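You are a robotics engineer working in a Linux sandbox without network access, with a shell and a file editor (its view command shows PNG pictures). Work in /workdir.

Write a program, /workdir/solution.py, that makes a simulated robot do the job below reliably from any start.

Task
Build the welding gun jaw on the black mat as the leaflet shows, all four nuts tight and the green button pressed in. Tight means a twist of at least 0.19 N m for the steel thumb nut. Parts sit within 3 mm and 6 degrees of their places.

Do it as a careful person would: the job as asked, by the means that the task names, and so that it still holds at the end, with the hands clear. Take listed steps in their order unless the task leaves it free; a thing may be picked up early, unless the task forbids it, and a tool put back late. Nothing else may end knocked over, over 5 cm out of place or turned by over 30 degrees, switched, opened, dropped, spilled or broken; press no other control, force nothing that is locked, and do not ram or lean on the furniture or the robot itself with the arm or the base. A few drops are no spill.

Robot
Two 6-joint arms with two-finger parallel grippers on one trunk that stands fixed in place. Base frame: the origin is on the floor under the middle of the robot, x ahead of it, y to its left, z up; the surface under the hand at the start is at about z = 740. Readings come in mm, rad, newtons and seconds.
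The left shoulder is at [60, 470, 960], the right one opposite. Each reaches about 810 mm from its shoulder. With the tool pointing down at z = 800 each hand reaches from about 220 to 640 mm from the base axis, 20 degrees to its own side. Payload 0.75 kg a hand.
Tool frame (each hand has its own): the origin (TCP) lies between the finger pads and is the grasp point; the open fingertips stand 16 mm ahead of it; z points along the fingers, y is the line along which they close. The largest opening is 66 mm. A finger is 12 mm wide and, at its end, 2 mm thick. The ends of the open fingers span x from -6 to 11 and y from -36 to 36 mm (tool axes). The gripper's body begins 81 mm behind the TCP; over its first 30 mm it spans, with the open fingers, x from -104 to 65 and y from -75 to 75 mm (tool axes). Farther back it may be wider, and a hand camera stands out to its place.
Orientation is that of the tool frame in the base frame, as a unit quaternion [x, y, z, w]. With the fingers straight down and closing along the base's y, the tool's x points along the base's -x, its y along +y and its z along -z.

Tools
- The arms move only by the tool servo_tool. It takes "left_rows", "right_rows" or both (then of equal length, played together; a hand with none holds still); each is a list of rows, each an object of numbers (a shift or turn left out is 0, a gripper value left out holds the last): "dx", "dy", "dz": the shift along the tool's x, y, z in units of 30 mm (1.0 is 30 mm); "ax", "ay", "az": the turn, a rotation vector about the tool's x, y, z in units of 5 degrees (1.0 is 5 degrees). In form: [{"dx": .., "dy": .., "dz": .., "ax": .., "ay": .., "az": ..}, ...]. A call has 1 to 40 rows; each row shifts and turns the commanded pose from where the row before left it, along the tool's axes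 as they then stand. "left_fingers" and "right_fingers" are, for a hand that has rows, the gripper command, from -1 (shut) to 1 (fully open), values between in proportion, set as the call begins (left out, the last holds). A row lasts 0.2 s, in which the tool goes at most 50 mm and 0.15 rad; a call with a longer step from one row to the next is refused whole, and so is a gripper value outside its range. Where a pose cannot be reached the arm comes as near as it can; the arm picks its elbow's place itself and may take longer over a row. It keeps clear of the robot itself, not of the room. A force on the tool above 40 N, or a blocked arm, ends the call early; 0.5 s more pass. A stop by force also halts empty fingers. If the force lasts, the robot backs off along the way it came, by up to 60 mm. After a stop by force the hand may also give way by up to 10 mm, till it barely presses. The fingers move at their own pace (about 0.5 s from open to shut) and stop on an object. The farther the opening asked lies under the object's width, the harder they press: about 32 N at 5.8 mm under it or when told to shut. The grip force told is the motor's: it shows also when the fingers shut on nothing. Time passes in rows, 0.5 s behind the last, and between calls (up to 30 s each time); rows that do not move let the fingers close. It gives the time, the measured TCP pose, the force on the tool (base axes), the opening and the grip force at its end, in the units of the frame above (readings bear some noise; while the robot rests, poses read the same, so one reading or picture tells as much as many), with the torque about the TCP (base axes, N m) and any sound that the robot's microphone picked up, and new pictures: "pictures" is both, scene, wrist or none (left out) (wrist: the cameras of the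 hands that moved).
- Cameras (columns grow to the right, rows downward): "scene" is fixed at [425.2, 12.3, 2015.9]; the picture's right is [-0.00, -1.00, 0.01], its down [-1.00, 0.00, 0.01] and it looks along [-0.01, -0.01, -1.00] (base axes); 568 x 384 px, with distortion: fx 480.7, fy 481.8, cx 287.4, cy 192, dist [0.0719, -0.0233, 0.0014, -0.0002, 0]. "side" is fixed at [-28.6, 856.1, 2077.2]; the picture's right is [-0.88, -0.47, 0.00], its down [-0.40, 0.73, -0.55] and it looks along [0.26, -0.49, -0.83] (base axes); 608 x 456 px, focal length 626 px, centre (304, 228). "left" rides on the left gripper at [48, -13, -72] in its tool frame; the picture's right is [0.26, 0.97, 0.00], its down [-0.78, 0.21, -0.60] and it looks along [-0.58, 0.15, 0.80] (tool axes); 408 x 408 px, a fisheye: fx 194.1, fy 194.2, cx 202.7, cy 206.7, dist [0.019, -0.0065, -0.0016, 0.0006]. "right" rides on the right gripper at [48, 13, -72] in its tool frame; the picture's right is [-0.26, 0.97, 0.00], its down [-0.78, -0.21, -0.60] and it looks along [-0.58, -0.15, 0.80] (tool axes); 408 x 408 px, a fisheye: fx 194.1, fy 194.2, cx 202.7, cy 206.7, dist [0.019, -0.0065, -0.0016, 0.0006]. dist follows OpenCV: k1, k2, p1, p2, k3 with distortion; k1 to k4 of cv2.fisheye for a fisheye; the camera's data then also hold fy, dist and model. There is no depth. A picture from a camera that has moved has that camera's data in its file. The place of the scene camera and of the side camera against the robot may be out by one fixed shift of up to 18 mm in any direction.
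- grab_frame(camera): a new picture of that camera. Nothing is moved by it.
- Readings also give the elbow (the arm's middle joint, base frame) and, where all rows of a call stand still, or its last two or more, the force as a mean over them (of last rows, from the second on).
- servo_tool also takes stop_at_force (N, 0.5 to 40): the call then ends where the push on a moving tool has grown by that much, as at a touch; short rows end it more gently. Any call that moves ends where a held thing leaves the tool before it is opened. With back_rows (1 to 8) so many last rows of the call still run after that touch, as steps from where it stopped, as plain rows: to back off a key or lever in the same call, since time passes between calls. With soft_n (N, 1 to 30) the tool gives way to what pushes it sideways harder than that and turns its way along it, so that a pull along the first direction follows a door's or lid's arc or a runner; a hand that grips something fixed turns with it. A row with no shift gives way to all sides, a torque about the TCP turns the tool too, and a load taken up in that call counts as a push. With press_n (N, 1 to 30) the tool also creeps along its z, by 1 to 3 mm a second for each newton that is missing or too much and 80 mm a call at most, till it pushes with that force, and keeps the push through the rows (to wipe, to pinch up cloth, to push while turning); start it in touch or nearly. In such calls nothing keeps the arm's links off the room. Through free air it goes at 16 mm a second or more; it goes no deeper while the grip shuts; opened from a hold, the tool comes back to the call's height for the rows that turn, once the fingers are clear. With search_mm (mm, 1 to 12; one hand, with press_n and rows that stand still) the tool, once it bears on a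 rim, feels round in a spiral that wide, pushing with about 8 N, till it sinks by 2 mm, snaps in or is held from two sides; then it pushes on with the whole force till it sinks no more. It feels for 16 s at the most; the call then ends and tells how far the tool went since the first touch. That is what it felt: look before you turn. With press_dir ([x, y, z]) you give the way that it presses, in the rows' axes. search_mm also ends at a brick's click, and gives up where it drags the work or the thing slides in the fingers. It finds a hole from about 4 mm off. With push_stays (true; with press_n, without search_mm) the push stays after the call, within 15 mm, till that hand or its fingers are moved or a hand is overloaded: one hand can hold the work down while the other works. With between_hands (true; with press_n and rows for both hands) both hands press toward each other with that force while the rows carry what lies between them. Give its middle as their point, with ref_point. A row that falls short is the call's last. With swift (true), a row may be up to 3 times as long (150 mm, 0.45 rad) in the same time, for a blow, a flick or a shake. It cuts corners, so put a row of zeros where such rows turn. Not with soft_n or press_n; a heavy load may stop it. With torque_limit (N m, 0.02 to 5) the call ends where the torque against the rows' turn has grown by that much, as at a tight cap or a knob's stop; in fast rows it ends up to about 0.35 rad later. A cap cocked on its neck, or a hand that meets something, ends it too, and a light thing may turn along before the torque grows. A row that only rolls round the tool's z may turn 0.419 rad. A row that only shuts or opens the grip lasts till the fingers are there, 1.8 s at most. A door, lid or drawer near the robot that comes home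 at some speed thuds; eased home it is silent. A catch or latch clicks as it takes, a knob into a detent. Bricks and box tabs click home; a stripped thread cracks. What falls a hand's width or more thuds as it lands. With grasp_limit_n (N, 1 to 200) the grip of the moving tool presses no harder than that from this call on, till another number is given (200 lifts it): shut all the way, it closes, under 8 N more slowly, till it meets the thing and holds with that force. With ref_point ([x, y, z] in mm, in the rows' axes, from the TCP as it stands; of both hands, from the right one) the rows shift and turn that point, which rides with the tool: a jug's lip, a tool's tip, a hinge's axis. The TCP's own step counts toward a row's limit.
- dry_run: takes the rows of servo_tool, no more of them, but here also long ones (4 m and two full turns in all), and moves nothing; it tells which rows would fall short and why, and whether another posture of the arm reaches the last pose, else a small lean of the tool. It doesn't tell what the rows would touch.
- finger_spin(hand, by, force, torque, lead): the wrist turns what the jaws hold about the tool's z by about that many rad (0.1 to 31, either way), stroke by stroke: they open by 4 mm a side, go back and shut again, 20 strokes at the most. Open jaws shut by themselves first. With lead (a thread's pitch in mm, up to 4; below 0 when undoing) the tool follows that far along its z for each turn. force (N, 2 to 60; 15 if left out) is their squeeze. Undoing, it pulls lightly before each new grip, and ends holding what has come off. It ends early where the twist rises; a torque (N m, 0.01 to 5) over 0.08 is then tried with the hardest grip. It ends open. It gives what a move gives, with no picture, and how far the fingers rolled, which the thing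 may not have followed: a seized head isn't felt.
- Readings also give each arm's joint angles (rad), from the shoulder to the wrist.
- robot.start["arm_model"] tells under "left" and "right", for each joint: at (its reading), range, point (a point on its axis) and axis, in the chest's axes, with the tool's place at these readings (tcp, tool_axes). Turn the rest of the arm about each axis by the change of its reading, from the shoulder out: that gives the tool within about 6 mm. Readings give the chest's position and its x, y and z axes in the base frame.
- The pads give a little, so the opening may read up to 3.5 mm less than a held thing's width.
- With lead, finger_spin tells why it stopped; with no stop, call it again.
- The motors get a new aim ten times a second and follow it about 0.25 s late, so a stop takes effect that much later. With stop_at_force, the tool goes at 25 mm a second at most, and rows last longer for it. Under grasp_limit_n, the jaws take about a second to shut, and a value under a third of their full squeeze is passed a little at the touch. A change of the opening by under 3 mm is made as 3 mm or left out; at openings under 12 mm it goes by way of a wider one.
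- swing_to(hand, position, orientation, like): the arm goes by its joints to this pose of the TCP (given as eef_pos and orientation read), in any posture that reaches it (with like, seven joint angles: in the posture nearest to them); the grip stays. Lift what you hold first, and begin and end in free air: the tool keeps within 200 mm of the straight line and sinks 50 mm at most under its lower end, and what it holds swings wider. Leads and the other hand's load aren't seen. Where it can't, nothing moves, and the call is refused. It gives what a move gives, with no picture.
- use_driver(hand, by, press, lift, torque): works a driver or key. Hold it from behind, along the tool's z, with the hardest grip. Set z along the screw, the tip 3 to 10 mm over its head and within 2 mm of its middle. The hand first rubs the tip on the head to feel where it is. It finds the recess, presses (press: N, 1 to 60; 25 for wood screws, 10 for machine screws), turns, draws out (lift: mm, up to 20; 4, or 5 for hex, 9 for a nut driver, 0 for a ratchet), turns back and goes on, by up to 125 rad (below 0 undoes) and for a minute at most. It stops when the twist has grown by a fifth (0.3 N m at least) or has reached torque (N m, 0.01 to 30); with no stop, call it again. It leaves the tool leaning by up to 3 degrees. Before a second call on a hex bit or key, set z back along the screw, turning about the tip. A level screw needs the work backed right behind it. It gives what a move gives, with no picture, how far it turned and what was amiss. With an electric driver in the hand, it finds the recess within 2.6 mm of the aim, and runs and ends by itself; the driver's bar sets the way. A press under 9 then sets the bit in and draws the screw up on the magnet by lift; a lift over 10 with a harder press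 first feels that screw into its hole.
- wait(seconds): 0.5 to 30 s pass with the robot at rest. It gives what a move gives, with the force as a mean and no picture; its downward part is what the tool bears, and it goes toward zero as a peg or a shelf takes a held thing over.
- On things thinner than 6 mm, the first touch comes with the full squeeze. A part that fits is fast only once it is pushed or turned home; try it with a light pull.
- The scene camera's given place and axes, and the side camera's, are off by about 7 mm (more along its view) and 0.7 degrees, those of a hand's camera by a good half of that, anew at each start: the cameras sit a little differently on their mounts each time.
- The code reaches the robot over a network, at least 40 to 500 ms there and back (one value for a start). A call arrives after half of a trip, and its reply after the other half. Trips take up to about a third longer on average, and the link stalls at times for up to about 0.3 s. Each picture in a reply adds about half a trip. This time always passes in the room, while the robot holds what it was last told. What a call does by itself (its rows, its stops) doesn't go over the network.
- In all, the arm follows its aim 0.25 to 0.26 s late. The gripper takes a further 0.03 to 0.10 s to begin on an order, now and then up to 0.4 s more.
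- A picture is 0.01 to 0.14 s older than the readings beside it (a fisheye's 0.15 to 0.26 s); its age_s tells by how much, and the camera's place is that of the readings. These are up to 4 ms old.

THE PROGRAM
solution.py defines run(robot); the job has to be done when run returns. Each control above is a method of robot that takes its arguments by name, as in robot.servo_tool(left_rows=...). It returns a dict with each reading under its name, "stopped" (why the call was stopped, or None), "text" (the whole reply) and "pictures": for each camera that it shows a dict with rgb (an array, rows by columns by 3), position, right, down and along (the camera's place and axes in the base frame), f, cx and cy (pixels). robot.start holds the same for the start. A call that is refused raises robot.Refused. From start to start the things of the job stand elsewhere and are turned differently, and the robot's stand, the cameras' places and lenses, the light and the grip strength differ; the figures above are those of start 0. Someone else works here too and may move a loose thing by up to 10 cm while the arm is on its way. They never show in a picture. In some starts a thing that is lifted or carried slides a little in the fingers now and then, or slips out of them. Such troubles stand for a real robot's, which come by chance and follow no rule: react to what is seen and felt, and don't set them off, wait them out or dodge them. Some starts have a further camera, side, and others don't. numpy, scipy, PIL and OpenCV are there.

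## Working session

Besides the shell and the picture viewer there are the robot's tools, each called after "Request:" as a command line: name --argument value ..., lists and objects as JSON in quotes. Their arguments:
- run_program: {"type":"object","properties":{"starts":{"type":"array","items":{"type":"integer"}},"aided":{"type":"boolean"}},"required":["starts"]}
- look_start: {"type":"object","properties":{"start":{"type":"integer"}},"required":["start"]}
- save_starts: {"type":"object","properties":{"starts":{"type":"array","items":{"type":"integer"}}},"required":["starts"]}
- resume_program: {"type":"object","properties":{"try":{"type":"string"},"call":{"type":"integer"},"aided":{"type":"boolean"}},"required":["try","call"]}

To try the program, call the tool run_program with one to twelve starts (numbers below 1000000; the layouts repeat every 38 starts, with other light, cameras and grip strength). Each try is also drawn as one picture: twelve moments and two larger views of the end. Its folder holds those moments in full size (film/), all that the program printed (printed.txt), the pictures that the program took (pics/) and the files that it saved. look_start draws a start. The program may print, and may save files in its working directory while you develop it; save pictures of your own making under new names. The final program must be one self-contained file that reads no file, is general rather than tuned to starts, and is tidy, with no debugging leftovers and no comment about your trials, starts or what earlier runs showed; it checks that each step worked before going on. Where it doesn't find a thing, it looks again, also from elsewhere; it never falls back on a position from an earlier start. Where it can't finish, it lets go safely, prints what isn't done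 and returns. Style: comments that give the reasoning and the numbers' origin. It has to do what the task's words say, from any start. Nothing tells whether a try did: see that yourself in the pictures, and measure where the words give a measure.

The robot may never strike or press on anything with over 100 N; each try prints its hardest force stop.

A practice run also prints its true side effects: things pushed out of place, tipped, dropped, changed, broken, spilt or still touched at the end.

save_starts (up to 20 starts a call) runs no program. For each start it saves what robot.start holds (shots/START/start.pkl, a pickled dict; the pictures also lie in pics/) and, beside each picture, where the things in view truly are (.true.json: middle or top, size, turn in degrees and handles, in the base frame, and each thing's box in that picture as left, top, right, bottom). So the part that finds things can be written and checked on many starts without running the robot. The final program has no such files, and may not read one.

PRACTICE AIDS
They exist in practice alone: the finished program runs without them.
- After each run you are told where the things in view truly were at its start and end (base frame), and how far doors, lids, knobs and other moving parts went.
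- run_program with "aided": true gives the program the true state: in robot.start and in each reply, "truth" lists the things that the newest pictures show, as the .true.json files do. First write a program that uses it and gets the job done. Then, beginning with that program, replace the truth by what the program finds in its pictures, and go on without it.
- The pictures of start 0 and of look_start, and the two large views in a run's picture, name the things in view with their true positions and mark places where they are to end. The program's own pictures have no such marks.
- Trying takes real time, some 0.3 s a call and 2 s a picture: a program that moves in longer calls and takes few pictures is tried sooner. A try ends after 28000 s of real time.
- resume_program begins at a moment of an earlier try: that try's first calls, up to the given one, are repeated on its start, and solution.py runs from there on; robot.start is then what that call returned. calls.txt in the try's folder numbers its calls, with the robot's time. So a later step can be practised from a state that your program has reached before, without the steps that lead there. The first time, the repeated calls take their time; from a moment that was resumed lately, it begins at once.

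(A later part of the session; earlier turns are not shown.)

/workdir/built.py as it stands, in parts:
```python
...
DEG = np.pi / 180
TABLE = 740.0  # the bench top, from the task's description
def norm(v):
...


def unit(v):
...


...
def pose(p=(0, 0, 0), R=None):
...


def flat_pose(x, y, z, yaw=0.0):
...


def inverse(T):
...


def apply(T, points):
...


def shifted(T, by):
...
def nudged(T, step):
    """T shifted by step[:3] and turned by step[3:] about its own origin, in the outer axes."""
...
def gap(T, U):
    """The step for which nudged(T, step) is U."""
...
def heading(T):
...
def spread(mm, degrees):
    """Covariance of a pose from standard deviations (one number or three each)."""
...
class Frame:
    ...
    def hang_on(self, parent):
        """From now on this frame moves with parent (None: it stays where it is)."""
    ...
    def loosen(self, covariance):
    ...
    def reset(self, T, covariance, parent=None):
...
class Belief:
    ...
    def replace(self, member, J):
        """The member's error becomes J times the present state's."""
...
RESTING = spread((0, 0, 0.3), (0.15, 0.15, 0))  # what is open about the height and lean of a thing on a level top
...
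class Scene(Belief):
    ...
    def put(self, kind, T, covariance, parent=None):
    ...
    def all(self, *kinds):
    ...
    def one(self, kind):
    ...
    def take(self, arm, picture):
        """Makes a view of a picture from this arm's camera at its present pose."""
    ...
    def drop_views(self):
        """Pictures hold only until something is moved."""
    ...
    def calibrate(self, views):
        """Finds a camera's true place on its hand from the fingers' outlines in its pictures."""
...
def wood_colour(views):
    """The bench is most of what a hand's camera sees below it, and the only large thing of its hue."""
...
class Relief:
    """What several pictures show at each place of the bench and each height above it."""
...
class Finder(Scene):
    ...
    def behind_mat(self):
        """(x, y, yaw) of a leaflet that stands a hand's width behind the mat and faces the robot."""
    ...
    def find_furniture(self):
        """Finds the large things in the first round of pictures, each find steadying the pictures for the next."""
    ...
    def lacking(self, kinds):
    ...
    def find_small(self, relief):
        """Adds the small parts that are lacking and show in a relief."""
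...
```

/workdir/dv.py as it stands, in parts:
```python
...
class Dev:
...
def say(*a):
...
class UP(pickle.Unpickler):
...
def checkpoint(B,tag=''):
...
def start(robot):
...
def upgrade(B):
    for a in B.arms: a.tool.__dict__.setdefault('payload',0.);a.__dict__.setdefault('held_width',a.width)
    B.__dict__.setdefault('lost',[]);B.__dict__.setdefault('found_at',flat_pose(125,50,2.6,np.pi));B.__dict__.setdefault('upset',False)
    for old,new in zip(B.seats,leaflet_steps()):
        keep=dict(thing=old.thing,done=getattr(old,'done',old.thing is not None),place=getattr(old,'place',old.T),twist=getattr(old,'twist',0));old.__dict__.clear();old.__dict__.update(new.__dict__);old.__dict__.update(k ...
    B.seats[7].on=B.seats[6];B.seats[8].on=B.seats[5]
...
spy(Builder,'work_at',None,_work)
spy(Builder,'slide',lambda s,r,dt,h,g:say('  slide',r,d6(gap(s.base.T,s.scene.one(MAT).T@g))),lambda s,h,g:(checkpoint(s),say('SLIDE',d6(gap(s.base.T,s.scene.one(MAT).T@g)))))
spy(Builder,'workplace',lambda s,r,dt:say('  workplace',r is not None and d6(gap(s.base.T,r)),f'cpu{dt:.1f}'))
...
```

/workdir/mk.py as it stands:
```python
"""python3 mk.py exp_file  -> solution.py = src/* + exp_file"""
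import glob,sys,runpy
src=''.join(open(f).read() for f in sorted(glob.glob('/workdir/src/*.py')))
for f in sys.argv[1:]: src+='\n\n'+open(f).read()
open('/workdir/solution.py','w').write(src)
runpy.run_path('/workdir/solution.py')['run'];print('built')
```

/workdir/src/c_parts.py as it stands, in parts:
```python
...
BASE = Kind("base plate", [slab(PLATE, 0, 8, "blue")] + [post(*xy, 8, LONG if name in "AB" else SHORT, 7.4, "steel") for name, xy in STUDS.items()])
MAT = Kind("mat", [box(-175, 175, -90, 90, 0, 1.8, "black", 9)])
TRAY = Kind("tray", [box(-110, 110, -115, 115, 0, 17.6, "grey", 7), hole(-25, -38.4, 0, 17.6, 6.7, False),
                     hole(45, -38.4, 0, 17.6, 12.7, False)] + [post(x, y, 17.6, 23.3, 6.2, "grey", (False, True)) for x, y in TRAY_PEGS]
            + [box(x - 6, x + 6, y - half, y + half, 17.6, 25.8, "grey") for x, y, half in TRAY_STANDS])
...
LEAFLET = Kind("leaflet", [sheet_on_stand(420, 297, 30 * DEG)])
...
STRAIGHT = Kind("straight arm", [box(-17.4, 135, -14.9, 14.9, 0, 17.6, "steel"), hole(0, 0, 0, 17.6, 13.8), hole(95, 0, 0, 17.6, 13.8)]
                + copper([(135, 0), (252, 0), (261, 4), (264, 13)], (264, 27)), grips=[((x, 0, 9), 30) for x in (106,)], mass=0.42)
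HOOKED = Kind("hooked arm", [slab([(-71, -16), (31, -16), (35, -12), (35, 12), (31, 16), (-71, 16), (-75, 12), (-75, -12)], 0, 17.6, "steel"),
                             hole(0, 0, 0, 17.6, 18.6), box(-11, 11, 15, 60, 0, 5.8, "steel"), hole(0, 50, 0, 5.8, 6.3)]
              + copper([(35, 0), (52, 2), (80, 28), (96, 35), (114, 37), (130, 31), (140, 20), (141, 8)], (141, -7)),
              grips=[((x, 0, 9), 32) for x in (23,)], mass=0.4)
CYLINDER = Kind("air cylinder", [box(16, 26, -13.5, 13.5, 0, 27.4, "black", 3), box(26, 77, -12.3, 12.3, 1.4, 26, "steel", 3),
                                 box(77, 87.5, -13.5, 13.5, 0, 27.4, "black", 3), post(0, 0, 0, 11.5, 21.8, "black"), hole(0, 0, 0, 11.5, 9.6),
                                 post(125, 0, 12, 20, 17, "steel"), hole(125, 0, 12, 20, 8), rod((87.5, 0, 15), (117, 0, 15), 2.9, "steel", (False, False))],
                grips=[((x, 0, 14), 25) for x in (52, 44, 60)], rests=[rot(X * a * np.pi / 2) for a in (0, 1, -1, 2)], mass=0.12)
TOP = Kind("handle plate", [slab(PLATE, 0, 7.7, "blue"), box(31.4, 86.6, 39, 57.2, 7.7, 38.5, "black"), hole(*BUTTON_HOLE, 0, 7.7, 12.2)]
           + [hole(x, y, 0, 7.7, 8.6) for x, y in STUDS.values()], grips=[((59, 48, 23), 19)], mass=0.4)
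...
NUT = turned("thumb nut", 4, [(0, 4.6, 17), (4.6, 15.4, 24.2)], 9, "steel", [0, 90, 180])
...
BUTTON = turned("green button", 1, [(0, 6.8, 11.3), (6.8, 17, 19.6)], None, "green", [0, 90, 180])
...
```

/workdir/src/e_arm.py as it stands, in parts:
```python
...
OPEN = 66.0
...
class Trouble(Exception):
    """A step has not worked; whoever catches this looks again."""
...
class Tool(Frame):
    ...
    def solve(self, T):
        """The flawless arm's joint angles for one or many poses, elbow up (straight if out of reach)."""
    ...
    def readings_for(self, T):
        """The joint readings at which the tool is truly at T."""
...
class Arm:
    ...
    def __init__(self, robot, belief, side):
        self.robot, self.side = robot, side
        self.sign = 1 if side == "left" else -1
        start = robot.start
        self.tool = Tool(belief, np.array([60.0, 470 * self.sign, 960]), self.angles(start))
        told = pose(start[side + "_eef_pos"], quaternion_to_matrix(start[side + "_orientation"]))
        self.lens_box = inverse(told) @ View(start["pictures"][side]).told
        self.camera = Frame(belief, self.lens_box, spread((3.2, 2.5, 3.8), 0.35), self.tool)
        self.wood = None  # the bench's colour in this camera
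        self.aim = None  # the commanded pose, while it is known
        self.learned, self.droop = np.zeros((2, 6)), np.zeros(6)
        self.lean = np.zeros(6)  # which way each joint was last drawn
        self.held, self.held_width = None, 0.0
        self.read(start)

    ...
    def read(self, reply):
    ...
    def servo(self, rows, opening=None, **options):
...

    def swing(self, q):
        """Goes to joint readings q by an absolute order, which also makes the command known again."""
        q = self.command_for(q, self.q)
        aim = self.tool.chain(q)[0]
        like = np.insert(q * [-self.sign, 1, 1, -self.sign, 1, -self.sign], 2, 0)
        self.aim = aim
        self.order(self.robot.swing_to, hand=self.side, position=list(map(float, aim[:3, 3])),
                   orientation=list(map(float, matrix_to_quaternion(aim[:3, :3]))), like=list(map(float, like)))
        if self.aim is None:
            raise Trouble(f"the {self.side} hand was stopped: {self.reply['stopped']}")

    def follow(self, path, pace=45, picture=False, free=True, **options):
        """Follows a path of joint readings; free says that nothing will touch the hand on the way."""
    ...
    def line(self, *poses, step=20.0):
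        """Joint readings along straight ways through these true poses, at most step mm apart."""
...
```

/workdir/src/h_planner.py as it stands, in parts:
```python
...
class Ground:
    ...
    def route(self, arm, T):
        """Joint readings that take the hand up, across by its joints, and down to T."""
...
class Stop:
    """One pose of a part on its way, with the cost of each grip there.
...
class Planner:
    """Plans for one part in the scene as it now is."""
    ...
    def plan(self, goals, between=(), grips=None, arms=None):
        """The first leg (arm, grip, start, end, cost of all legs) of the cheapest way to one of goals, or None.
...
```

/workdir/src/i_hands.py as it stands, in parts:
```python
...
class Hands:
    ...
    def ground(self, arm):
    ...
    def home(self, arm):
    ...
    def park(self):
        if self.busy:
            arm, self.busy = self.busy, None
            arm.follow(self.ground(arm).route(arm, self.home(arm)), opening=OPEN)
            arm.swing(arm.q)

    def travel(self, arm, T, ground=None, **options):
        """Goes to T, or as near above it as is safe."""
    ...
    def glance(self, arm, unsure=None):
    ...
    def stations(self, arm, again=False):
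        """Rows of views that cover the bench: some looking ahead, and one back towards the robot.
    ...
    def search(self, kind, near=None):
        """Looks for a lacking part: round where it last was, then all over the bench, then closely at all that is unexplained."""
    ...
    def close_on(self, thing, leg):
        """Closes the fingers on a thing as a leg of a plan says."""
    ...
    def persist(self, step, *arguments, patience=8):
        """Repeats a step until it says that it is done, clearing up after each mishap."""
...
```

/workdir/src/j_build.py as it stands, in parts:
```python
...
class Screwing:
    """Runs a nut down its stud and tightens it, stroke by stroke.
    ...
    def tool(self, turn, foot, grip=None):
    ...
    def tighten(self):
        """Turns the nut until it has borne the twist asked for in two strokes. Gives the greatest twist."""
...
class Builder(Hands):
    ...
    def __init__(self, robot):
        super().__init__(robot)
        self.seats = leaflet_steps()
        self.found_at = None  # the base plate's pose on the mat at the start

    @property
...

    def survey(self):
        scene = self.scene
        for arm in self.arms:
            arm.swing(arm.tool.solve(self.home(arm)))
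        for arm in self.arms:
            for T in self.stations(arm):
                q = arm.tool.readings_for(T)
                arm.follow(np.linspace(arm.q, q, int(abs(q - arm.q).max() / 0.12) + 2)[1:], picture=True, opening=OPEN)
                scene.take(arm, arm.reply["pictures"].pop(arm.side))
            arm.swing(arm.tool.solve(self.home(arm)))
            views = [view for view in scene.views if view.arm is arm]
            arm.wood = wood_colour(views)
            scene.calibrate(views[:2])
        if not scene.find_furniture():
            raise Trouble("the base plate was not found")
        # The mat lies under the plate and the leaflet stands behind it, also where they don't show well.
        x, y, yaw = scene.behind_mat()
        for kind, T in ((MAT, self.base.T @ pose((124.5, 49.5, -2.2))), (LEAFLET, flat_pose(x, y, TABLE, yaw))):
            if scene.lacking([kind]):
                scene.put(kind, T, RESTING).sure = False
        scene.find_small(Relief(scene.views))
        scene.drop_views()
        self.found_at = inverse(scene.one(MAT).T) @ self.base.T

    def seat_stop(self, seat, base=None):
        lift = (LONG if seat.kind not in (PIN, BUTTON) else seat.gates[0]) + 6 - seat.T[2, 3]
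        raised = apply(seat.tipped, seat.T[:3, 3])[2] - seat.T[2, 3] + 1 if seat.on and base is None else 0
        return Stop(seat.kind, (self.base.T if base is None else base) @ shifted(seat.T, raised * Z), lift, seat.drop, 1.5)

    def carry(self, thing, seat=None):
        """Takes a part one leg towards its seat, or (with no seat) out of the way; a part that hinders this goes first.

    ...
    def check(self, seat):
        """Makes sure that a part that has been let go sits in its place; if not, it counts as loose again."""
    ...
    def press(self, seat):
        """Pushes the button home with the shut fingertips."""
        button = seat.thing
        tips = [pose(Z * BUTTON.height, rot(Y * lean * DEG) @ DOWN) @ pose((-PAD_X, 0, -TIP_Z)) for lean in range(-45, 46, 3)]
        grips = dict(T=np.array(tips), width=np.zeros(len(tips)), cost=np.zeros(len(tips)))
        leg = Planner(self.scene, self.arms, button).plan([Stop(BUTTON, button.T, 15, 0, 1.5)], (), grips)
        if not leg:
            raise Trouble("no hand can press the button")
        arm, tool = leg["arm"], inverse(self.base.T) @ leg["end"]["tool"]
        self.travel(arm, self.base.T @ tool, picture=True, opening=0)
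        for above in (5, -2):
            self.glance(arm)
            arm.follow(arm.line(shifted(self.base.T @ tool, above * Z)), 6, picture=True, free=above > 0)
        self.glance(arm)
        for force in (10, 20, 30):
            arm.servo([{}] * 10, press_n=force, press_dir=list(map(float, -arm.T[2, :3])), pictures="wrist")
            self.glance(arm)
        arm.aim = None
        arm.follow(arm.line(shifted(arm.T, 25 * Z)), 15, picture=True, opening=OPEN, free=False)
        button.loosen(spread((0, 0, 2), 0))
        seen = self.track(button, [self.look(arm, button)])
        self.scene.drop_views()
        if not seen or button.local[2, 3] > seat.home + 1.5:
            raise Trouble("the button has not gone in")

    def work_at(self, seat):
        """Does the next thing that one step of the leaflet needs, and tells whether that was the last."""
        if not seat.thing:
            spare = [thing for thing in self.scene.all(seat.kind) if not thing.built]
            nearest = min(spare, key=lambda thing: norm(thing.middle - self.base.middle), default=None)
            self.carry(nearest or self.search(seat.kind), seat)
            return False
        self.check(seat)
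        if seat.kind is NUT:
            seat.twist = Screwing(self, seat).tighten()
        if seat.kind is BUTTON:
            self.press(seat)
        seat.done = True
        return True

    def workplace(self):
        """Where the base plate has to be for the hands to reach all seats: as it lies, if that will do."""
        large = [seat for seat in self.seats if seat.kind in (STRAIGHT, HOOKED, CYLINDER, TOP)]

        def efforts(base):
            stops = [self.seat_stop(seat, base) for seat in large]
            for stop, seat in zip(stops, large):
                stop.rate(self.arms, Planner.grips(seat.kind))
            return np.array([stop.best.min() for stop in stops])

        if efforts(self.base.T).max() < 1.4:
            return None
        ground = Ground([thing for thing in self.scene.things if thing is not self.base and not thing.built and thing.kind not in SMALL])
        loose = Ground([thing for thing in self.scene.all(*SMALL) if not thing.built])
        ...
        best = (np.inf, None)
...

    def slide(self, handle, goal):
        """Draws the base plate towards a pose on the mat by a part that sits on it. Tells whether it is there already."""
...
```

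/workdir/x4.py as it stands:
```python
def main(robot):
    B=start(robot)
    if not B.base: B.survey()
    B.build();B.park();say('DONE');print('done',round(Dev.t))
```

```bash
cd /workdir; cat src/g_finder.py
```

```text
# ----------------------------------------------------------------------------------------------
# Finding things whose places are not known
# ----------------------------------------------------------------------------------------------
def wood_colour(views):
    """The bench is most of what a hand's camera sees below it, and the only large thing of its hue."""
    colours = np.vstack([log_colours(view.rgb[20:200:4, 60:350:4]).reshape(-1, 3) for view in views])
    return np.median(colours[(abs(colours[:, :2] - (0.26, -0.37)) < (0.18, 0.23)).all(1) & (colours[:, 2] > 4.2)], 0)


def tints(rgb, wood):
    """Colours as PAINTS has them; taking off the wood's removes the camera's cast and exposure."""
    return log_colours(rgb) - wood.astype(np.float32)


def likeness(tint, paint, shade=1.0):
    """0 to 1: how well colours suit a paint, from full light to this much of the way to shade."""
    lit, shaded, scatter = np.array(PAINTS[paint], np.float32)
    off, way = (tint - lit) / scatter, (shaded - lit) / scatter * np.float32(shade)
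    off -= np.clip(off @ way / (way @ way), 0, 1)[..., None] * way
    return 1 / (1 + (np.einsum("...i,...i", off, off) / 6) ** 2)


class Sheet:
    """A picture as it falls on the bench's plane, where every solid's image is convex."""
    CELL, HALF = 2.0, 165

    def __init__(self, view):
        self.view, self.eye = view, view.eye.copy()
        steps = np.arange(-self.HALF, self.HALF) * self.CELL
        points = np.stack(np.broadcast_arrays(self.eye[0] + steps[:, None], self.eye[1] + steps, TABLE), -1)
        pixels = view.pixels(points).astype(np.float32)
        self.rgb = cv2.remap(cv2.GaussianBlur(view.rgb, (3, 3), 0.6), pixels, None, cv2.INTER_LINEAR)
        free = view.sees(points[::3, ::3].reshape(-1, 3)).reshape(len(steps) // 3, -1).astype(np.uint8)
        free = cv2.erode(cv2.resize(free, self.rgb.shape[:2], interpolation=cv2.INTER_NEAREST), np.ones((13, 13)))
        # Slanting views are coarse and see less behind things.
        self.weight = (free * np.clip(1.15 - (np.hypot(steps[:, None], steps) / steps[-1]) ** 2 * 1.15, 0, 1)).astype(np.float32)
        self.odd = None

    def channel(self, name):
        if name == "edges":
            return edge_field(self.rgb.astype(np.float32) @ View.MIX.T, lambda slope: self.view.clarity(0.7 * slope))
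        return self.odd if name == "odd" else likeness(tints(self.rgb, self.view.arm.wood), name)

    def cells(self, points, parts=1):
        """Where points show, as (column, row), in these parts of a cell."""
        stretch = (self.eye[2] - TABLE) / np.maximum(self.eye[2] - points[:, 2:], 20)
        return np.rint(parts * ((points[:, 1::-1] - self.eye[1::-1]) * stretch / self.CELL + self.HALF)).astype(np.int32)

    def mark_odd(self, things, bench):
        """Marks the colours and edges that the known things don't account for."""
        size, near = self.weight.shape, np.ones((3, 3))
        faces, labels, lines = [None, ("wood", 1.0)], np.zeros(size, np.uint8), np.zeros((*size, 3), np.float32)
        cv2.fillConvexPoly(labels, self.cells(bench), 1)
        rim = cv2.polylines(np.zeros(size, np.uint8), [self.cells(bench)], True, 1, 7)
        things = [t for t in things if norm((t.middle - self.eye)[:2]) < self.HALF * self.CELL + t.shape.radius]
        pieces = [(apply(t.T, np.vstack([p.skin[:, :3], p.creases[:, :3]])), p, t.kind) for t in things for p in t.shape.pieces]
        blind = np.zeros(size, np.uint8)
        for points, piece, kind in sorted(pieces, key=lambda entry: entry[0][:, 2].max() + (entry[1].paint == "hole")):
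            outline = cv2.convexHull(self.cells(points))
            if piece.paint == "hole":
                cv2.fillConvexPoly(labels, cv2.convexHull(self.cells(points[points[:, 2] > points[:, 2].max() - 1.5])), 0)
            elif len(piece.limbs) or kind in (LEAFLET, CYLINDER):  # round metal has highlights and mirror images all over
                cv2.fillConvexPoly(labels if kind is TRAY else blind, outline, int(kind is not TRAY))
            else:
                top = cv2.convexHull(self.cells(points[points[:, 2] > points[:, 2].max() - 1.5]))
                for polygon, face in ((outline, (piece.paint, 1.3)), (top, (piece.paint, 0.45))):
                    faces += [face] * (face not in faces)
                    cv2.fillConvexPoly(labels, polygon, faces.index(face))
        for thing in things:
            known = self.view.lines_of(thing.shape, thing.T)
            ends = [self.cells(known["points"] + 4 * way * known["tangents"]) for way in (-1, 1)]
            across = unit(np.diff([self.cells(known["points"] + way * known["tangents"], 100) for way in (-1, 1)], axis=0)[0][:, ::-1] * (1, -1))
            for a, b, direction in zip(*ends, doubled(across)):
                cv2.line(lines, tuple(map(int, a)), tuple(map(int, b)), (*map(float, direction), 1), 3)
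        tint, field = tints(self.rgb, self.view.arm.wood), self.channel("edges")
        explained = cv2.dilate((labels == 0).astype(np.float32), near)
        for label, face in enumerate(faces[1:], 1):
            explained = np.maximum(explained, likeness(tint, *face) * cv2.dilate((labels == label).astype(np.uint8), near))
        # An edge is accounted for by a known line that runs nearby in the same direction.
        edges = np.maximum(norm(field) - 1.3 * np.maximum((field * lines[..., :2]).sum(-1), 0), 0)
        self.blind = cv2.dilate(blind, near)
        odd = np.maximum((1 - explained) * (1 - 0.5 * lines[..., 2]), cv2.dilate(edges, np.ones((2, 2))))
        self.odd = (odd * (1 - 0.7 * rim) * (1 - self.blind)).astype(np.float32)


class Relief:
    """What several pictures show at each place of the bench and each height above it."""
    CORNER, SIZE = np.array([150.0, -660]), (345, 700)  # all that the hands can reach

    def __init__(self, views):
        self.sheets = [Sheet(view) for view in views]
        self.layers = {}

    def gather(self, images, level):
        total = np.zeros(self.SIZE + images[0].shape[2:], np.float32)
        for sheet, image in zip(self.sheets, images):
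            shrink = 1 - level / (sheet.eye[2] - TABLE)
            row, column = (sheet.eye[:2] - self.CORNER) / Sheet.CELL - Sheet.HALF * shrink
            total += cv2.warpAffine(image, np.array([[shrink, 0, column], [0, shrink, row]]), self.SIZE[::-1])
        return total

    def layer(self, name, level, doubt=0.1):
        """A channel's mean over the pictures that see a place, with a prior of this weight for 'nothing there'."""
        if (name, level) not in self.layers:
            if name == "seen":
                self.layers[name, level] = self.gather([sheet.weight for sheet in self.sheets], level)
            else:
                images = [(sheet.channel(name).T * sheet.weight.T).T for sheet in self.sheets]
                self.layers[name, level] = (self.gather(images, level).T / (self.layer("seen", level).T + doubt)).T
        return self.layers[name, level]

    def places(self, cells):
        return self.CORNER + np.asarray(cells) * Sheet.CELL

    def cells(self, points):
        return np.rint((points[:, 1::-1] - self.CORNER[::-1]) / Sheet.CELL).astype(np.int32)

    def bench(self):
        """The corners of the bench top as far as it shows."""
        wood = cv2.morphologyEx((self.layer("wood", 0) > 0.45).astype(np.uint8), cv2.MORPH_OPEN, np.ones((7, 7)))
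        corners = self.places(cv2.convexHull(np.argwhere(wood).astype(np.int32))[:, 0])
        return np.c_[corners, np.full(len(corners), TABLE)]

    def draw(self, layer, anchors, paint, known, random, count=30000):
        """Poses (x, y, yaw) that lay one of anchors on a place of their paint that no known thing takes."""
        free = np.zeros(self.SIZE, np.uint8)
        cv2.fillConvexPoly(free, self.cells(self.bench()), 1)
        for thing in known:
            for piece in thing.shape.pieces[:1] if thing.kind in (TRAY, LEAFLET) else thing.shape.pieces:
                if thing.kind in (TRAY, LEAFLET) or piece.paint == paint != "black":
                    cv2.fillConvexPoly(free, cv2.convexHull(self.cells(apply(thing.T, piece.skin[:, :3]))), 0)
        cells = np.argwhere(free & (cv2.blur(layer, (3, 3)) > 0.45))
        if not len(cells):
            return np.zeros((0, 3))
        yaws = random.uniform(-np.pi, np.pi, count)
        arms = np.exp(1j * yaws) * (random.choice(anchors, count)[:, :2] @ (1, 1j))
        return np.c_[self.places(random.choice(cells, count)) - np.c_[arms.real, arms.imag], yaws]

    def search(self, kind, R, level, random, known, beside=None, near=None):
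        """Likely poses (score, T) of a large thing that rests with rotation R on this level, off the known things."""
        T = shifted(pose(R=R), -Z * ((kind.shape.cloud @ R[2]).min() - level))
        skin, paints = apply(T, kind.shape.skin[:, :3]), kind.shape.paint
        eye = apply(inverse(T), Z * 1e4)
        up = (kind.shape.skin[:, 3:] @ R[2] > 0.45) & (skin[:, 2] < 45) & ~kind.shape.hides(kind.shape.skin[:, :3], eye)
        lines = kind.shape.lines(eye)
        lines = some(lines, lines["facing"] & ~kind.shape.hides(lines["points"], eye) & (abs(lines["tangents"] @ R[2]) < 0.5))
        points, across = apply(T, lines["points"]), unit(np.cross(lines["tangents"] @ R.T, Z))
        lines = some(dict(points=points, across=across, outward=unit(lines["outward"] @ R.T * (1, 1, 0))), points[:, 2] < 45)
        # Probes: (layer, points, directions of edges or None, weight). The layers are made at one height each.
        height = lambda points: int(4 * round(np.median(points[:, 2]) / 4))
        pick = random.permutation(len(lines["points"]))[:70]
        probes = [("edges", lines["points"][pick], lines["across"][pick], 1.2)]
        for paint in set(paints[up]):
            probes.append((paint, random.permutation(skin[up & (paints == paint)])[:30], None, (paints[up] == paint).mean() ** 0.5))
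        main, anchors = max(probes[1:], key=lambda probe: probe[3])[:2]
        ring = lines["points"][pick] + 7 * lines["outward"][pick]
        ring = ring[~kind.shape.hides(apply(inverse(T), ring * (1, 1, 0)), eye, 3)]
        probes.append((beside, ring, None, 0.7) if beside else (main, ring, None, -0.7))
        layers = [self.layer(name, height(points)) for name, points, _, _ in probes]

        def score(poses, blur):
            total, (c, s) = 0, np.array([np.cos(poses[:, 2:]), np.sin(poses[:, 2:])], np.float32)
            for layer, (_, points, across, weight) in zip(layers, probes):
                x, y = points[:, :2].T.astype(np.float32) / Sheet.CELL
                origin = ((poses[:, :2] - self.CORNER) / Sheet.CELL).astype(np.float32)
                values = cv2.remap(cv2.GaussianBlur(layer, (0, 0), blur), origin[:, 1:] + s * x + c * y, origin[:, :1] + c * x - s * y, cv2.INTER_LINEAR)
                if across is not None:  # the sheets' columns run along y, their rows along x
                    values = blur * (values * doubled(np.stack([s * across[:, 0] + c * across[:, 1], c * across[:, 0] - s * across[:, 1]], -1))).sum(-1)
                total = total + weight * values.mean(1)
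            return total / sum(max(probe[3], 0) for probe in probes)

        poses = self.draw(self.layer(main, height(anchors)), anchors, main, known, random) if near is None else (
            near + random.uniform(-1, 1, (4000, 3)) * (70, 70, 0.35))
        if not len(poses):
            return []
        for blur, keep, jitter in ((2.5, 400, 7), (2, 300, 4), (1.5, 200, 2.5), (1, 100, 1.2), (1, 60, 0)):
            scores = score(poses, blur)
            order = np.argsort(-scores)
            # One survivor for each neighbourhood of poses, so that the second best place stays in the race.
            _, first = np.unique(np.floor(poses[order] / (12, 12, 0.25)), axis=0, return_index=True)
            best = order[np.sort(first)[:keep]]
            noise = random.normal(size=(25, len(best), 3)) * jitter * (1, 1, 1.5 / kind.shape.radius)
            noise[0] = 0
            found, poses = poses[best], (poses[best] + noise).reshape(-1, 3)
        distinct = []
        for merit, (x, y, yaw) in zip(scores[best], found):
            U = flat_pose(x, y, TABLE, yaw) @ T
            if all(norm(gap(U, other) * [1, 1, 1, 50, 50, 50]) > 20 for _, other in distinct):
                distinct.append((merit, U))
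        return distinct[:6]


class Glance:
    """The part of a picture round one place, for trying out what small thing might be there."""
    HALF = 52

    def __init__(self, sheet, place):
        view = self.view = sheet.view
        self.scale = min(1.0, 1.1 * norm(place - view.eye) / view.focal[0])  # close pictures are scaled down to about 1 px a mm
        self.centre = view.pixels(place)
        steps = np.arange(-self.HALF, self.HALF + 1) / self.scale
        pixels = (self.centre + np.stack(np.meshgrid(steps, steps), -1)).astype(np.float32)
        rgb = cv2.remap(view.rgb, pixels, None, cv2.INTER_LINEAR)
        self.tint = tints(rgb, view.arm.wood)
        self.edges = cv2.GaussianBlur(edge_field(rgb.astype(np.float32) @ View.MIX.T, view.clarity), (3, 3), 0.5)
        cells = ((view.on_level(pixels, TABLE) - sheet.eye)[..., 1::-1] / Sheet.CELL + Sheet.HALF).astype(np.float32)
        self.odd = cv2.remap(cv2.dilate(sheet.odd, np.ones((2, 2))), cells, None, cv2.INTER_LINEAR)
        self.free = cv2.remap(sheet.weight, cells, None, cv2.INTER_NEAREST) > 0
        self.edges *= (self.free * (0.35 + 0.65 * cv2.dilate(self.odd, np.ones((5, 5)))))[..., None]
        self.paints = {}

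    def spot(self, points):
        return (self.view.pixels(points) - self.centre) * self.scale + self.HALF

    def paint(self, name):
        if name not in self.paints:
            # Bare metal mirrors its surroundings, so a wall that doesn't stand out says little against it.
            doubt = 0.15 if name == "steel" else 0.4
            fits = likeness(self.tint, name)
            self.paints[name] = ((fits * self.odd * (1 + doubt) - doubt - 0.5 * (1 - fits) * self.odd) * self.free).astype(np.float32)
        return self.paints[name]

    def merits(self, kind, T, shifts, others=()):
        """The evidence, in px of clear edge, for a thing of this kind at T shifted by each of shifts."""
        shape, view, eye = kind.shape, self.view, apply(inverse(T), self.view.eye)
        lines = view.lines_of(shape, T)
        skin, slant = apply(T, shape.skin[:, :3]), (shape.skin[:, 3:] * unit(eye - shape.skin[:, :3])).sum(1)
        points = np.vstack([lines["points"], skin])
        shown = np.r_[np.ones(len(lines["points"]), bool), slant > 0.25] & ~shape.hides(apply(inverse(T), points), eye)
        if others:
            shown[shown] = view.sees(points[shown], others)
        lines, facing = some(lines, shown[:len(lines["points"])]), shown[len(lines["points"]):]
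        per_mm = self.scale * view.focal[0] / norm(eye - shape.middle)
        _, normals, _ = view.across(lines["points"], lines["tangents"])
< truncated lines 237-242 >
...ing.sum() / (slant > 0.25).sum()
            total += 0.13 * area * View.sample(self.paint(shape.paint[0]), self.spot(skin[facing]) + moves) @ (slant[facing] / slant[facing].sum())
        return total


class Finder(Scene):
    LOOSE = spread((3, 3, 2.5), (2.5, 2.5, 2))

    def __init__(self):
        super().__init__()
        self.bench = None  # the corners of the bench top
        self.unknown = []  # places where something shows that is none of the known things
        self.refuted = []  # (kind, place) that a close look has ruled out

    def settle(self, views):
        """Steadies the views that show known things, the most telling ones first."""
        sure = [thing for thing in self.things if thing.sure]
        amount = lambda view: sum(len(lines["points"]) for *_, lines in self.sightings(view, [t for t in sure if t not in view.used], 330))
        for count, view in sorted(((amount(view), view) for view in views), key=lambda pair: -pair[0]):
            if count > 30:
                self.steady(view)

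    def start_over(self):
        """Fits all pictures anew to all that has been found, since early fits to few lines can have gone astray."""
        self.P[:] = 0
        for member in self.members:
            self.P[member.slot, member.slot] = member.prior
        for arm in {view.arm for view in self.views}:
            present = arm.q
            arm.tool.errors.values[:] = 0
            arm.tool.absorb(-arm.tool.rest)
            for view in self.views:
                if view.arm is arm:
                    arm.tool.moved_to(view.q)
                    view.frame.reset(np.eye(4), np.zeros((6, 6)), arm.camera)
                    view.frame.hang_on(None)
                    view.used = set()
            arm.tool.moved_to(present)
        self.settle(self.views)

    def facing(self, thing, views, most=6):
        """The views that show most of a thing."""
        seen = [(sum(1 / norm(lines["points"] - view.eye) ** 2), view) for v in views for view, _, lines in self.sightings(v, [thing])]
        return [view for _, view in sorted(seen, key=lambda pair: -pair[0])[:most]]

    def find_base(self, views):
        """The first things to be found, in pictures whose poses are still several degrees off."""
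        rough, tried = RESTING + spread((10, 10, 0.5), (0, 0, 3)), []
        for _, T in Relief(views).search(BASE, np.eye(3), 2, self.random, [], "black")[:4]:
            plate = self.put(BASE, T, rough)
            shares = [(self.fit([view], [plate]).share(), view) for view in self.facing(plate, views, 4)]
            self.forget(plate)
            if shares:
                tried.append((np.mean([share for share, _ in shares]), T, max(shares, key=lambda pair: pair[0])[1]))
        share, T, view = max(tried, key=lambda entry: entry[0], default=(0, None, None))
        if share > 0.55:
            plate = self.put(BASE, T, rough)
            plate.prior = RESTING + spread((3.5, 3.5, 0.5), (0, 0, 2))
            self.steady(view)
            self.settle(self.facing(plate, [other for other in views if other.arm is view.arm], 4))
        return share > 0.55

    def overlap(self, kind, T, leave_out=()):
        """The share of a thing that would lie inside known things."""
        skin = kind.shape.skin[::1 + len(kind.shape.skin) // 300]
        points = apply(T, skin[:, :3] - 1.5 * skin[:, 3:])
        inside = np.zeros(len(points), bool)
        for thing in self.things:
            if thing not in leave_out and norm(thing.middle - apply(T, kind.shape.middle)) < thing.shape.radius + kind.shape.radius:
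                inside |= thing.shape.sunk(apply(inverse(thing.T), points), 1)
        return inside.mean()

    def behind_mat(self):
        """(x, y, yaw) of a leaflet that stands a hand's width behind the mat and faces the robot."""
        return np.r_[apply(self.one(BASE).T, (105, 225, 0))[:2], -np.pi / 2]

    def find_large(self, kind, relief, views):
        """Looks for one more thing of a large kind."""
        hints = dict(beside="wood", near=self.behind_mat()) if kind is LEAFLET else dict(beside="wood") if kind is MAT else {}
        guesses = [(merit, T) for R in kind.rests for level in ((0, 12) if kind is STRIP else (0,))
                   for merit, T in relief.search(kind, R, level, self.random, self.things, **hints)]
        if kind is RACK:  # its strips hide most of it, but tell where it may be
            guesses += [(0.5, flat_pose(*apply(strip.T, (0, y, 0))[:2], TABLE, heading(strip.T)))
                        for strip in self.all(STRIP) for y in (-29, 29) if strip.middle[2] > TABLE + 12]
        vacant = lambda T: kind is MAT or self.overlap(kind, T) < 0.12 and all(
            norm((twin.middle - apply(T, kind.shape.middle))[:2]) > 20 for twin in self.all(kind))
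        guesses = sorted((guess for guess in guesses if vacant(guess[1])), key=lambda guess: -guess[0])
        level = RESTING + spread((3.5, 15 if kind is LEAFLET else 3.5, 0), (0, 0, 2))
        tried = []
        for merit, T in guesses[:6]:
            if merit > max(0.05, 0.7 * guesses[0][0]):
                # First as lying level; only if that fits badly as leaning on something.
                for handicap, covariance in ((0, level), (0.06, self.LOOSE), (0.08, 9 * self.LOOSE))[:3 if kind in MOVABLE else 1]:
                    thing = self.put(kind, T, about_middle(kind, T, covariance))
                    match = self.fit(self.facing(thing, views, 4), [thing])
                    self.forget(thing)
                    found = nudged(T, match.steps.reshape(-1, 6).mean(0)) if match and handicap else T
                    if match and vacant(found):
                        tried.append((match.share() + 0.6 * merit - handicap, match.share(), found, self.LOOSE if handicap else level))
                    if not match or match.share() > 0.75:
                        break
        _, share, T, covariance = max(tried, key=lambda entry: entry[0], default=(0, 0, None, None))
        if share < (0.3 if kind in (LEAFLET, RACK) else 0.5):  # these two are only kept clear of
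            return None
        thing = self.put(kind, T, about_middle(kind, T, covariance))
        match = self.fit(self.facing(thing, views, 6), [thing])
        match.keep()
        thing.share, thing.sure = match.share(), kind not in (LEAFLET, RACK)
        return thing

    def find_furniture(self):
        """Finds the large things in the first round of pictures, each find steadying the pictures for the next."""
        if not self.find_base(self.views):
            return False
        for kinds in ((MAT,), (TRAY, STRAIGHT, HOOKED), (TOP, STRIP, STRIP, CYLINDER), (TRAY, STRAIGHT, HOOKED, TOP, STRIP, CYLINDER, RACK, LEAFLET)):
            if RACK in kinds:
                self.start_over()
            else:
                self.settle([view for view in self.views if TOP in kinds or view.arm.side == "left"])
            steadied = {view.arm for view in self.views if view.used}
            views = [view for view in self.views if view.arm in steadied]
            relief = Relief(views)
            for kind in kinds:
                if self.lacking([kind]):
                    self.find_large(kind, relief, views)
        self.bench = relief.bench()
        return True

    def supports(self, place, radius=9):
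        """The heights above the bench of what a small thing at this place could stand on, or in."""
        around = np.vstack([place * (1, 1, 0), place * (1, 1, 0) + radius * circle(Z, 6)])
        heights = np.arange(62, -1, -0.5)
        column = (around[:, None] + (TABLE + heights[:, None]) * Z).reshape(-1, 3)
        solid = np.zeros(len(column), bool)
        levels = set()
        for thing in self.things:
            if thing.kind not in (LEAFLET, *SMALL) and norm((thing.middle - place)[:2]) < thing.shape.radius + radius:
                solid |= thing.shape.depth(apply(inverse(thing.T), column)) < 0
                for x, y, z0, z1, _ in thing.shape.bores:
                    if norm((apply(thing.T, (x, y, z1)) - place)[:2]) < radius:
                        levels |= {thing.T[2, 3] - TABLE + z for z in (z0, z0 + 5)}
        solid[len(heights) - 1::len(heights)] = True
        levels |= set(heights[solid.reshape(len(around), -1).argmax(1)])
        levels = sorted(levels)
        return [level for k, level in enumerate(levels) if k == 0 or level - levels[k - 1] > 1.4]

    def oddities(self, relief, things):
        """Places (x, y, z) where all pictures show something that is not known, the clearest first."""
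        for sheet in relief.sheets:
            sheet.mark_odd(things, self.bench)
        levels, layers = (8, 16, 26, 36), []
        for level in levels:
            seen = relief.gather([sheet.weight * (1 - sheet.blind) for sheet in relief.sheets], level)
            odd = relief.gather([sheet.weight * (1 - sheet.blind) * cv2.GaussianBlur(sheet.odd, (0, 0), 2) for sheet in relief.sheets], level)
            layers.append(odd / (seen + 0.35))
        best, level = np.max(layers, 0), np.argmax(layers, 0)
        inner = cv2.fillConvexPoly(np.zeros(relief.SIZE, np.uint8), relief.cells(self.bench), 1)
        best *= cv2.erode(inner, np.ones((5, 5)))
        cells = np.argwhere((best >= cv2.dilate(best, np.ones((13, 13)))) & (best > 0.22))
        cells = cells[np.argsort(-best[tuple(cells.T)])[:40]]
        return [(best[tuple(cell)], np.r_[relief.places(cell), TABLE + levels[level[tuple(cell)]]]) for cell in cells]

    def guesses(self, glances, place, kinds):
        """(merit, kind, T) for each way in which a thing of these kinds could be at a place, best first."""
        levels, found = self.supports(place), []
        for kind in kinds:
            steps = np.arange(-6, 7) * 1.5 if kind is not WHITE_WASHER else np.arange(-14, 15) * 2.0
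            grid = np.array(list(itertools.product(steps, steps, np.array(levels) - levels[0])))
            if sum(np.maximum(glance.paint(kind.shape.paint[0])[36:-36, 36:-36], 0).sum() for glance in glances) < 6 * len(glances):
                continue
            for R in kind.rests + ([rot(Y * a * DEG) for a in (35, 60, 120, 145)] if kind is NUT and len(levels) > 1 else []):
                yaws = [0] if abs(R[2, 2]) > 0.99 else np.arange(0, 180 if kind.two_faced else 360, 30) * DEG
                best = []
                for yaw in yaws:
                    T = kind.resting(rot(Z * yaw) @ R, *place[:2], TABLE + levels[0])
                    merits = sum(glance.merits(kind, T, grid) for glance in glances)
                    best.append((merits.max(), kind, shifted(T, grid[merits.argmax()])))
                found.append(max(best, key=lambda guess: guess[0]))
        return sorted(found, key=lambda guess: -guess[0])

    def identify(self, sheets, place, kinds):
        """What is at a place: (merit per picture, share of its lines seen, kind, T) for the likeliest answers."""
        others = [(t.shape, t.T) for t in self.things if t.kind is not MAT]
        around = place + 8 * np.vstack([circle(Z, 4), Z])
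        sheets = [(sheet.view.sees(around, others).mean() ** 2 / norm(place - sheet.eye), sheet) for sheet in sheets]
        sheets = [sheet for worth, sheet in sorted(sheets, key=lambda pair: -pair[0])[:4] if worth > 1 / 450]
        if not sheets:
            return []
        glances, answers = [Glance(sheet, place) for sheet in sheets], []
        guesses = self.guesses(glances, place, kinds)
        for merit, kind, T in guesses[:5]:
            if merit > 0.5 * max(guesses[0][0], 0):
                upright = abs(T[2, 2]) > 0.99
                thing = self.put(kind, T, about_middle(kind, T, spread((1.2, 1.2, 1.5), (2, 2, 0) if upright else 9)))
                match = self.fit([sheet.view for sheet in sheets], [thing], least=3)
                self.forget(thing)
                if match:
                    T = nudged(T, match.steps.reshape(-1, 6).mean(0))
                    merit = sum(glance.merits(kind, T, np.zeros((1, 3)), others)[0] for glance in glances)
                    answers.append((merit / len(glances), match.share(), kind, T))
        return sorted(answers, key=lambda answer: -answer[0])

    def confirm(self, thing):
        """Decides afresh, from the present close pictures, what small part is at a thing's place and how it lies."""
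        others = [other for other in self.things if other is not thing]
        sheets = [Sheet(view) for view in self.views]
        for sheet in sheets:
            sheet.mark_odd(others, self.bench)
        self.things.remove(thing)
        answers = self.identify(sheets, thing.middle, SMALL)
        self.things.append(thing)
        self.answers = answers
        own = [answer for answer in answers if answer[2] is thing.kind and answer[0] > max(6, 0.75 * answers[0][0])]
        if own:
            T = own[0][3]
            thing.reset(T, about_middle(thing.kind, T, spread(1, (1, 1, 0) if abs(T[2, 2]) > 0.99 else 4)))
            match = self.fit(self.views, [thing], least=3)
            match.keep()
        else:
            self.refuted.append((thing.kind, thing.middle))
        return bool(own)

    def lacking(self, kinds):
        return [kind for kind in kinds for _ in range(kind.count - len(self.all(kind)))]

    def find_small(self, relief):
        """Adds the small parts that are lacking and show in a relief."""
        odd = self.oddities(relief, self.things)
        lacking = set(self.lacking(SMALL))
        tries = [(place, lacking) for _, place in odd]
        # Washers hardly stand out of the tray, but its stands are made for them.
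        tries += [(apply(tray.T, (x, y, 29)), lacking & {WHITE_WASHER, BROWN_WASHER}) for tray in self.all(TRAY) for x, y, _ in TRAY_STANDS]
        answers = [(*answer, k) for k, (place, kinds) in enumerate(tries) for answer in self.identify(relief.sheets, place, kinds)]
        self.answers, explained = answers, set()
        for merit, share, kind, T, k in sorted(answers, key=lambda answer: -answer[0]):
            ruled_out = [thing.middle for thing in self.all(*SMALL)] + [place for refuted, place in self.refuted if refuted is kind and merit < 25]
            taken = any(norm(place - apply(T, kind.shape.middle)) < 11 for place in ruled_out)
            if merit > 4 and share > 0.3 and self.lacking([kind]) and k not in explained and not taken and self.overlap(kind, T) < 0.3:
                thing = self.put(kind, T, about_middle(kind, T, spread(1, (1.5, 1.5, 0) if abs(T[2, 2]) > 0.99 else 5)))
                thing.merit, thing.share, thing.sure = merit, share, False
                explained.add(k)
        self.unknown = [place for _, place in odd if all(norm((thing.middle - place)[:2]) > thing.shape.radius + 4 for thing in self.all(*SMALL))]


def about_middle(kind, T, covariance):
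    """The covariance of a pose whose turns are about the thing's middle, not its origin."""
    M = carry(-T[:3, :3] @ kind.shape.middle)
    return M @ covariance @ M.T
```

```bash
cd /workdir; rm -rf src_bak2; cp -r src src_bak2; grep -h "REPLY" runs/035*/log.txt | cut -c1-260 | tail -8; python3 - <<'E'
import re
p='src/j_build.py';s=open(p).read()
a=s.index("    def survey(self):");b=s.index("    def seat_stop(")
s=s[:a]+'''    def survey(self):
        """Looks over the whole bench with both hands' cameras, and finds what is on it."""
        scene, again = self.scene, self.surveys % 2 == 1
        self.surveys += 1
        for arm in self.arms:
            arm.swing(arm.tool.solve(self.home(arm)))
        for arm in self.arms:
            for T in self.stations(arm, again):
                q = arm.tool.readings_for(T)
                arm.follow(np.linspace(arm.q, q, int(abs(q - arm.q).max() / 0.12) + 2)[1:], picture=True, opening=OPEN)
                scene.take(arm, arm.reply["pictures"].pop(arm.side))
            arm.swing(arm.tool.solve(self.home(arm)))
            views = [view for view in scene.views if view.arm is arm]
            arm.wood = wood_colour(views)
            if not arm.calibrated:
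                arm.calibrated = any(scene.calibrate(views[k:k + 2]) for k in range(0, len(views) - 1, 2))
        if not scene.find_furniture():
            raise Trouble("the base plate was not found")
        # The mat lies under the plate and the leaflet stands behind it, also where they don't show well.
        x, y, yaw = scene.behind_mat()
        for kind, T in ((MAT, self.base.T @ pose((124.5, 49.5, -2.2))), (LEAFLET, flat_pose(x, y, TABLE, yaw))):
            if scene.lacking([kind]):
                scene.put(kind, T, RESTING).sure = False
        scene.find_small(Relief(scene.views))
        scene.drop_views()
        self.found_at = inverse(scene.one(MAT).T) @ self.base.T
        # A large thing that hasn't been found is one that the hands can't keep clear of.
        self.lost = [(kind, None) for kind in scene.lacking((TRAY, STRAIGHT, HOOKED, CYLINDER, TOP))]
        return True

'''+s[b:]
s=s.replace('''        self.found_at = None  # the base plate's pose on the mat at the start
''','''        self.surveys = 0
        self.found_at = None  # the base plate's pose on the mat at the start
''')
s=s.replace('''        for force in (10, 20, 30):
            arm.servo([{}] * 10, press_n=force, press_dir=list(map(float, -arm.T[2, :3])), pictures="wrist")
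            self.glance(arm)
        arm.aim = None
''','''        for force in (12, 20, 30):
            if "snap" in arm.push(force)["text"]:
                break
''')
a=s.index("    def work_at(self, seat):");b=s.index("    def workplace(")
s=s[:a]+'''    def tighten(self, seat):
        seat.twist = Screwing(self, seat).tighten()
        return True

    def work_at(self, seat):
        """Does the next thing that one step of the leaflet needs, and tells whether that was the last."""
        if not seat.thing:
            spare = [thing for thing in self.scene.all(seat.kind) if not thing.built]
            nearest = min(spare, key=lambda thing: norm(thing.middle - self.base.middle), default=None)
            self.carry(nearest or self.search(seat.kind), seat)
            return False
        self.check(seat)
        if seat.kind is NUT:
            self.tighten(seat)
        if seat.kind is BUTTON:
            self.press(seat)
        seat.done = True
        return True

'''+s[b:]
a=s.index("    def slide(self, handle, goal):")
s=s[:a]+'''    def slide(self, handle, goal, within):
        """Draws the base plate to a pose on the mat by a part that sits on it. Tells whether it has got within so many mm."""
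        base, mat = self.base, self.scene.one(MAT)
        miss = lambda: norm((apply(mat.T @ goal, BASE.shape.cloud) - base.cloud)[:, :2]).max()
        if miss() < within:
            return True
        leg = Planner(self.scene, self.arms, handle).plan([Stop(handle.kind, mat.T @ goal @ handle.local, 10, 80)])
        if not leg:
            raise Trouble("no hand can slide the base plate")
        arm, level = leg["arm"], np.array([1, 1, 0, 0, 0, 1])
        self.close_on(handle, leg)
        first, lag = arm.T, 3
        try:
            base.hang_on(arm.tool)
            for _ in range(12):
                # The plate's friction keeps the soft arm behind its aim, so the aim lies that much beyond the goal.
                lacks = gap(arm.T, mat.T @ goal @ inverse(base.T) @ arm.T) * level
                lead = np.r_[lag * unit(lacks[:3]), np.clip(3 * lacks[3:], -3 * DEG, 3 * DEG)]
                aim = nudged(first, gap(first, arm.T) * level + lacks + lead)
                arm.follow(arm.line(aim), 10, picture=True, free=False)
                lag = min(norm(gap(arm.T, aim)[:2]), 15)
                base.loosen(spread(1.5, 1))
                self.glance(arm)
                if miss() < 0.6 * within:
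                    break
            arm.follow([arm.q], free=False)
        finally:
            base.hang_on(None)
            base.reset(flat_pose(*base.T[:2, 3], (mat.T @ goal)[2, 3], heading(base.T)), RESTING + 4 * self.JOSTLED)
        arm.servo([{}] * 3, opening=leg["start"]["opening"])
        arm.follow(arm.line(shifted(arm.T, 25 * Z)), 15, picture=True, free=False)
        self.glance(arm)
        return miss() < within

    def build(self):
        if not self.base:
            self.persist(self.survey, patience=3)
        for before, seat in zip([None] + self.seats, self.seats):
            # The first strip is the first part by which a hand can both draw and turn the plate.
            if seat.kind is STRAIGHT and not seat.thing and (place := self.workplace()) is not None:
                self.persist(self.slide, before.thing, inverse(self.scene.one(MAT).T) @ place, 6, patience=3)
            # A nut eases off a little while the others draw the plate down, so all get a second turn.
            if seat.kind is BUTTON and not seat.thing:
                for other in self.seats:
                    if other.kind is NUT:
                        self.persist(self.tighten, other)
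            if not seat.done:
                self.persist(self.work_at, seat)
        self.persist(self.slide, self.scene.one(TOP), self.found_at, 2.3, patience=2)

    def leave(self):
        """Empties the busy hand, if need be, and takes it away from the work."""
        try:
            self.persist(lambda: self.park() or True, patience=3)
        except Trouble as trouble:
            print("The hand could not be parked:", trouble)

    def undone(self):
        return [f"{seat.kind.name} (step {k})" for k, seat in enumerate(self.seats, 1)
                if not seat.done or seat.kind is NUT and seat.twist < Screwing.TIGHT]
'''
open(p,'w').write(s)
p='src/e_arm.py';s=open(p).read()
s=s.replace('''        self.wood = None  # the bench's colour in this camera
''','''        self.wood, self.calibrated = None, False  # the bench's colour in this camera; whether its mount is known
''')
s=s.replace('''    def swing(self, q):''','''    def push(self, force):
        """Presses straight down for two seconds, which leaves the command unknown."""
        self.aim = None
        return self.servo([{}] * 10, press_n=force, press_dir=list(map(float, -self.T[2, :3])))

    def swing(self, q):''')
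open(p,'w').write(s)
p='src/i_hands.py';s=open(p).read()
s=s.replace('''        if self.busy:
            arm, self.busy = self.busy, None
            arm.follow(self.ground(arm).route(arm, self.home(arm)), opening=OPEN)
            arm.swing(arm.q)
''','''        if self.busy:
            arm = self.busy
            arm.follow(self.ground(arm).route(arm, self.home(arm)), opening=OPEN)
            arm.swing(arm.q)
            self.busy = None
''')
open(p,'w').write(s)
p='dv.py';s=open(p).read()
s=s.replace("lambda s,r,dt,h,g:say('  slide'","lambda s,r,dt,h,g,w:say('  slide'").replace("lambda s,h,g:(checkpoint","lambda s,h,g,w:(checkpoint")
s=s.replace("a.__dict__.setdefault('held_width',a.width)","a.__dict__.setdefault('held_width',a.width);a.__dict__.setdefault('calibrated',True)")
open(p,'w').write(s)
open('x4.py','w').write('''def main(robot):
    B=start(robot);t=time.process_time()
    try: B.build()
    except Trouble as e: B.upset=True;say('GAVE UP',e);print('gave up',e);checkpoint(B,'fail')
    B.lost=[];B.leave();say('DONE',B.undone(),'cpu',time.process_time()-t);print('end',round(Dev.t),B.undone()[:3],[round(s.twist,2) for s in B.seats[15:19]])
''')
E
python3 mk.py dv.py x4.py
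```

```text
[579 2003s]    REPLY servo_tool None heard: snap
built
```

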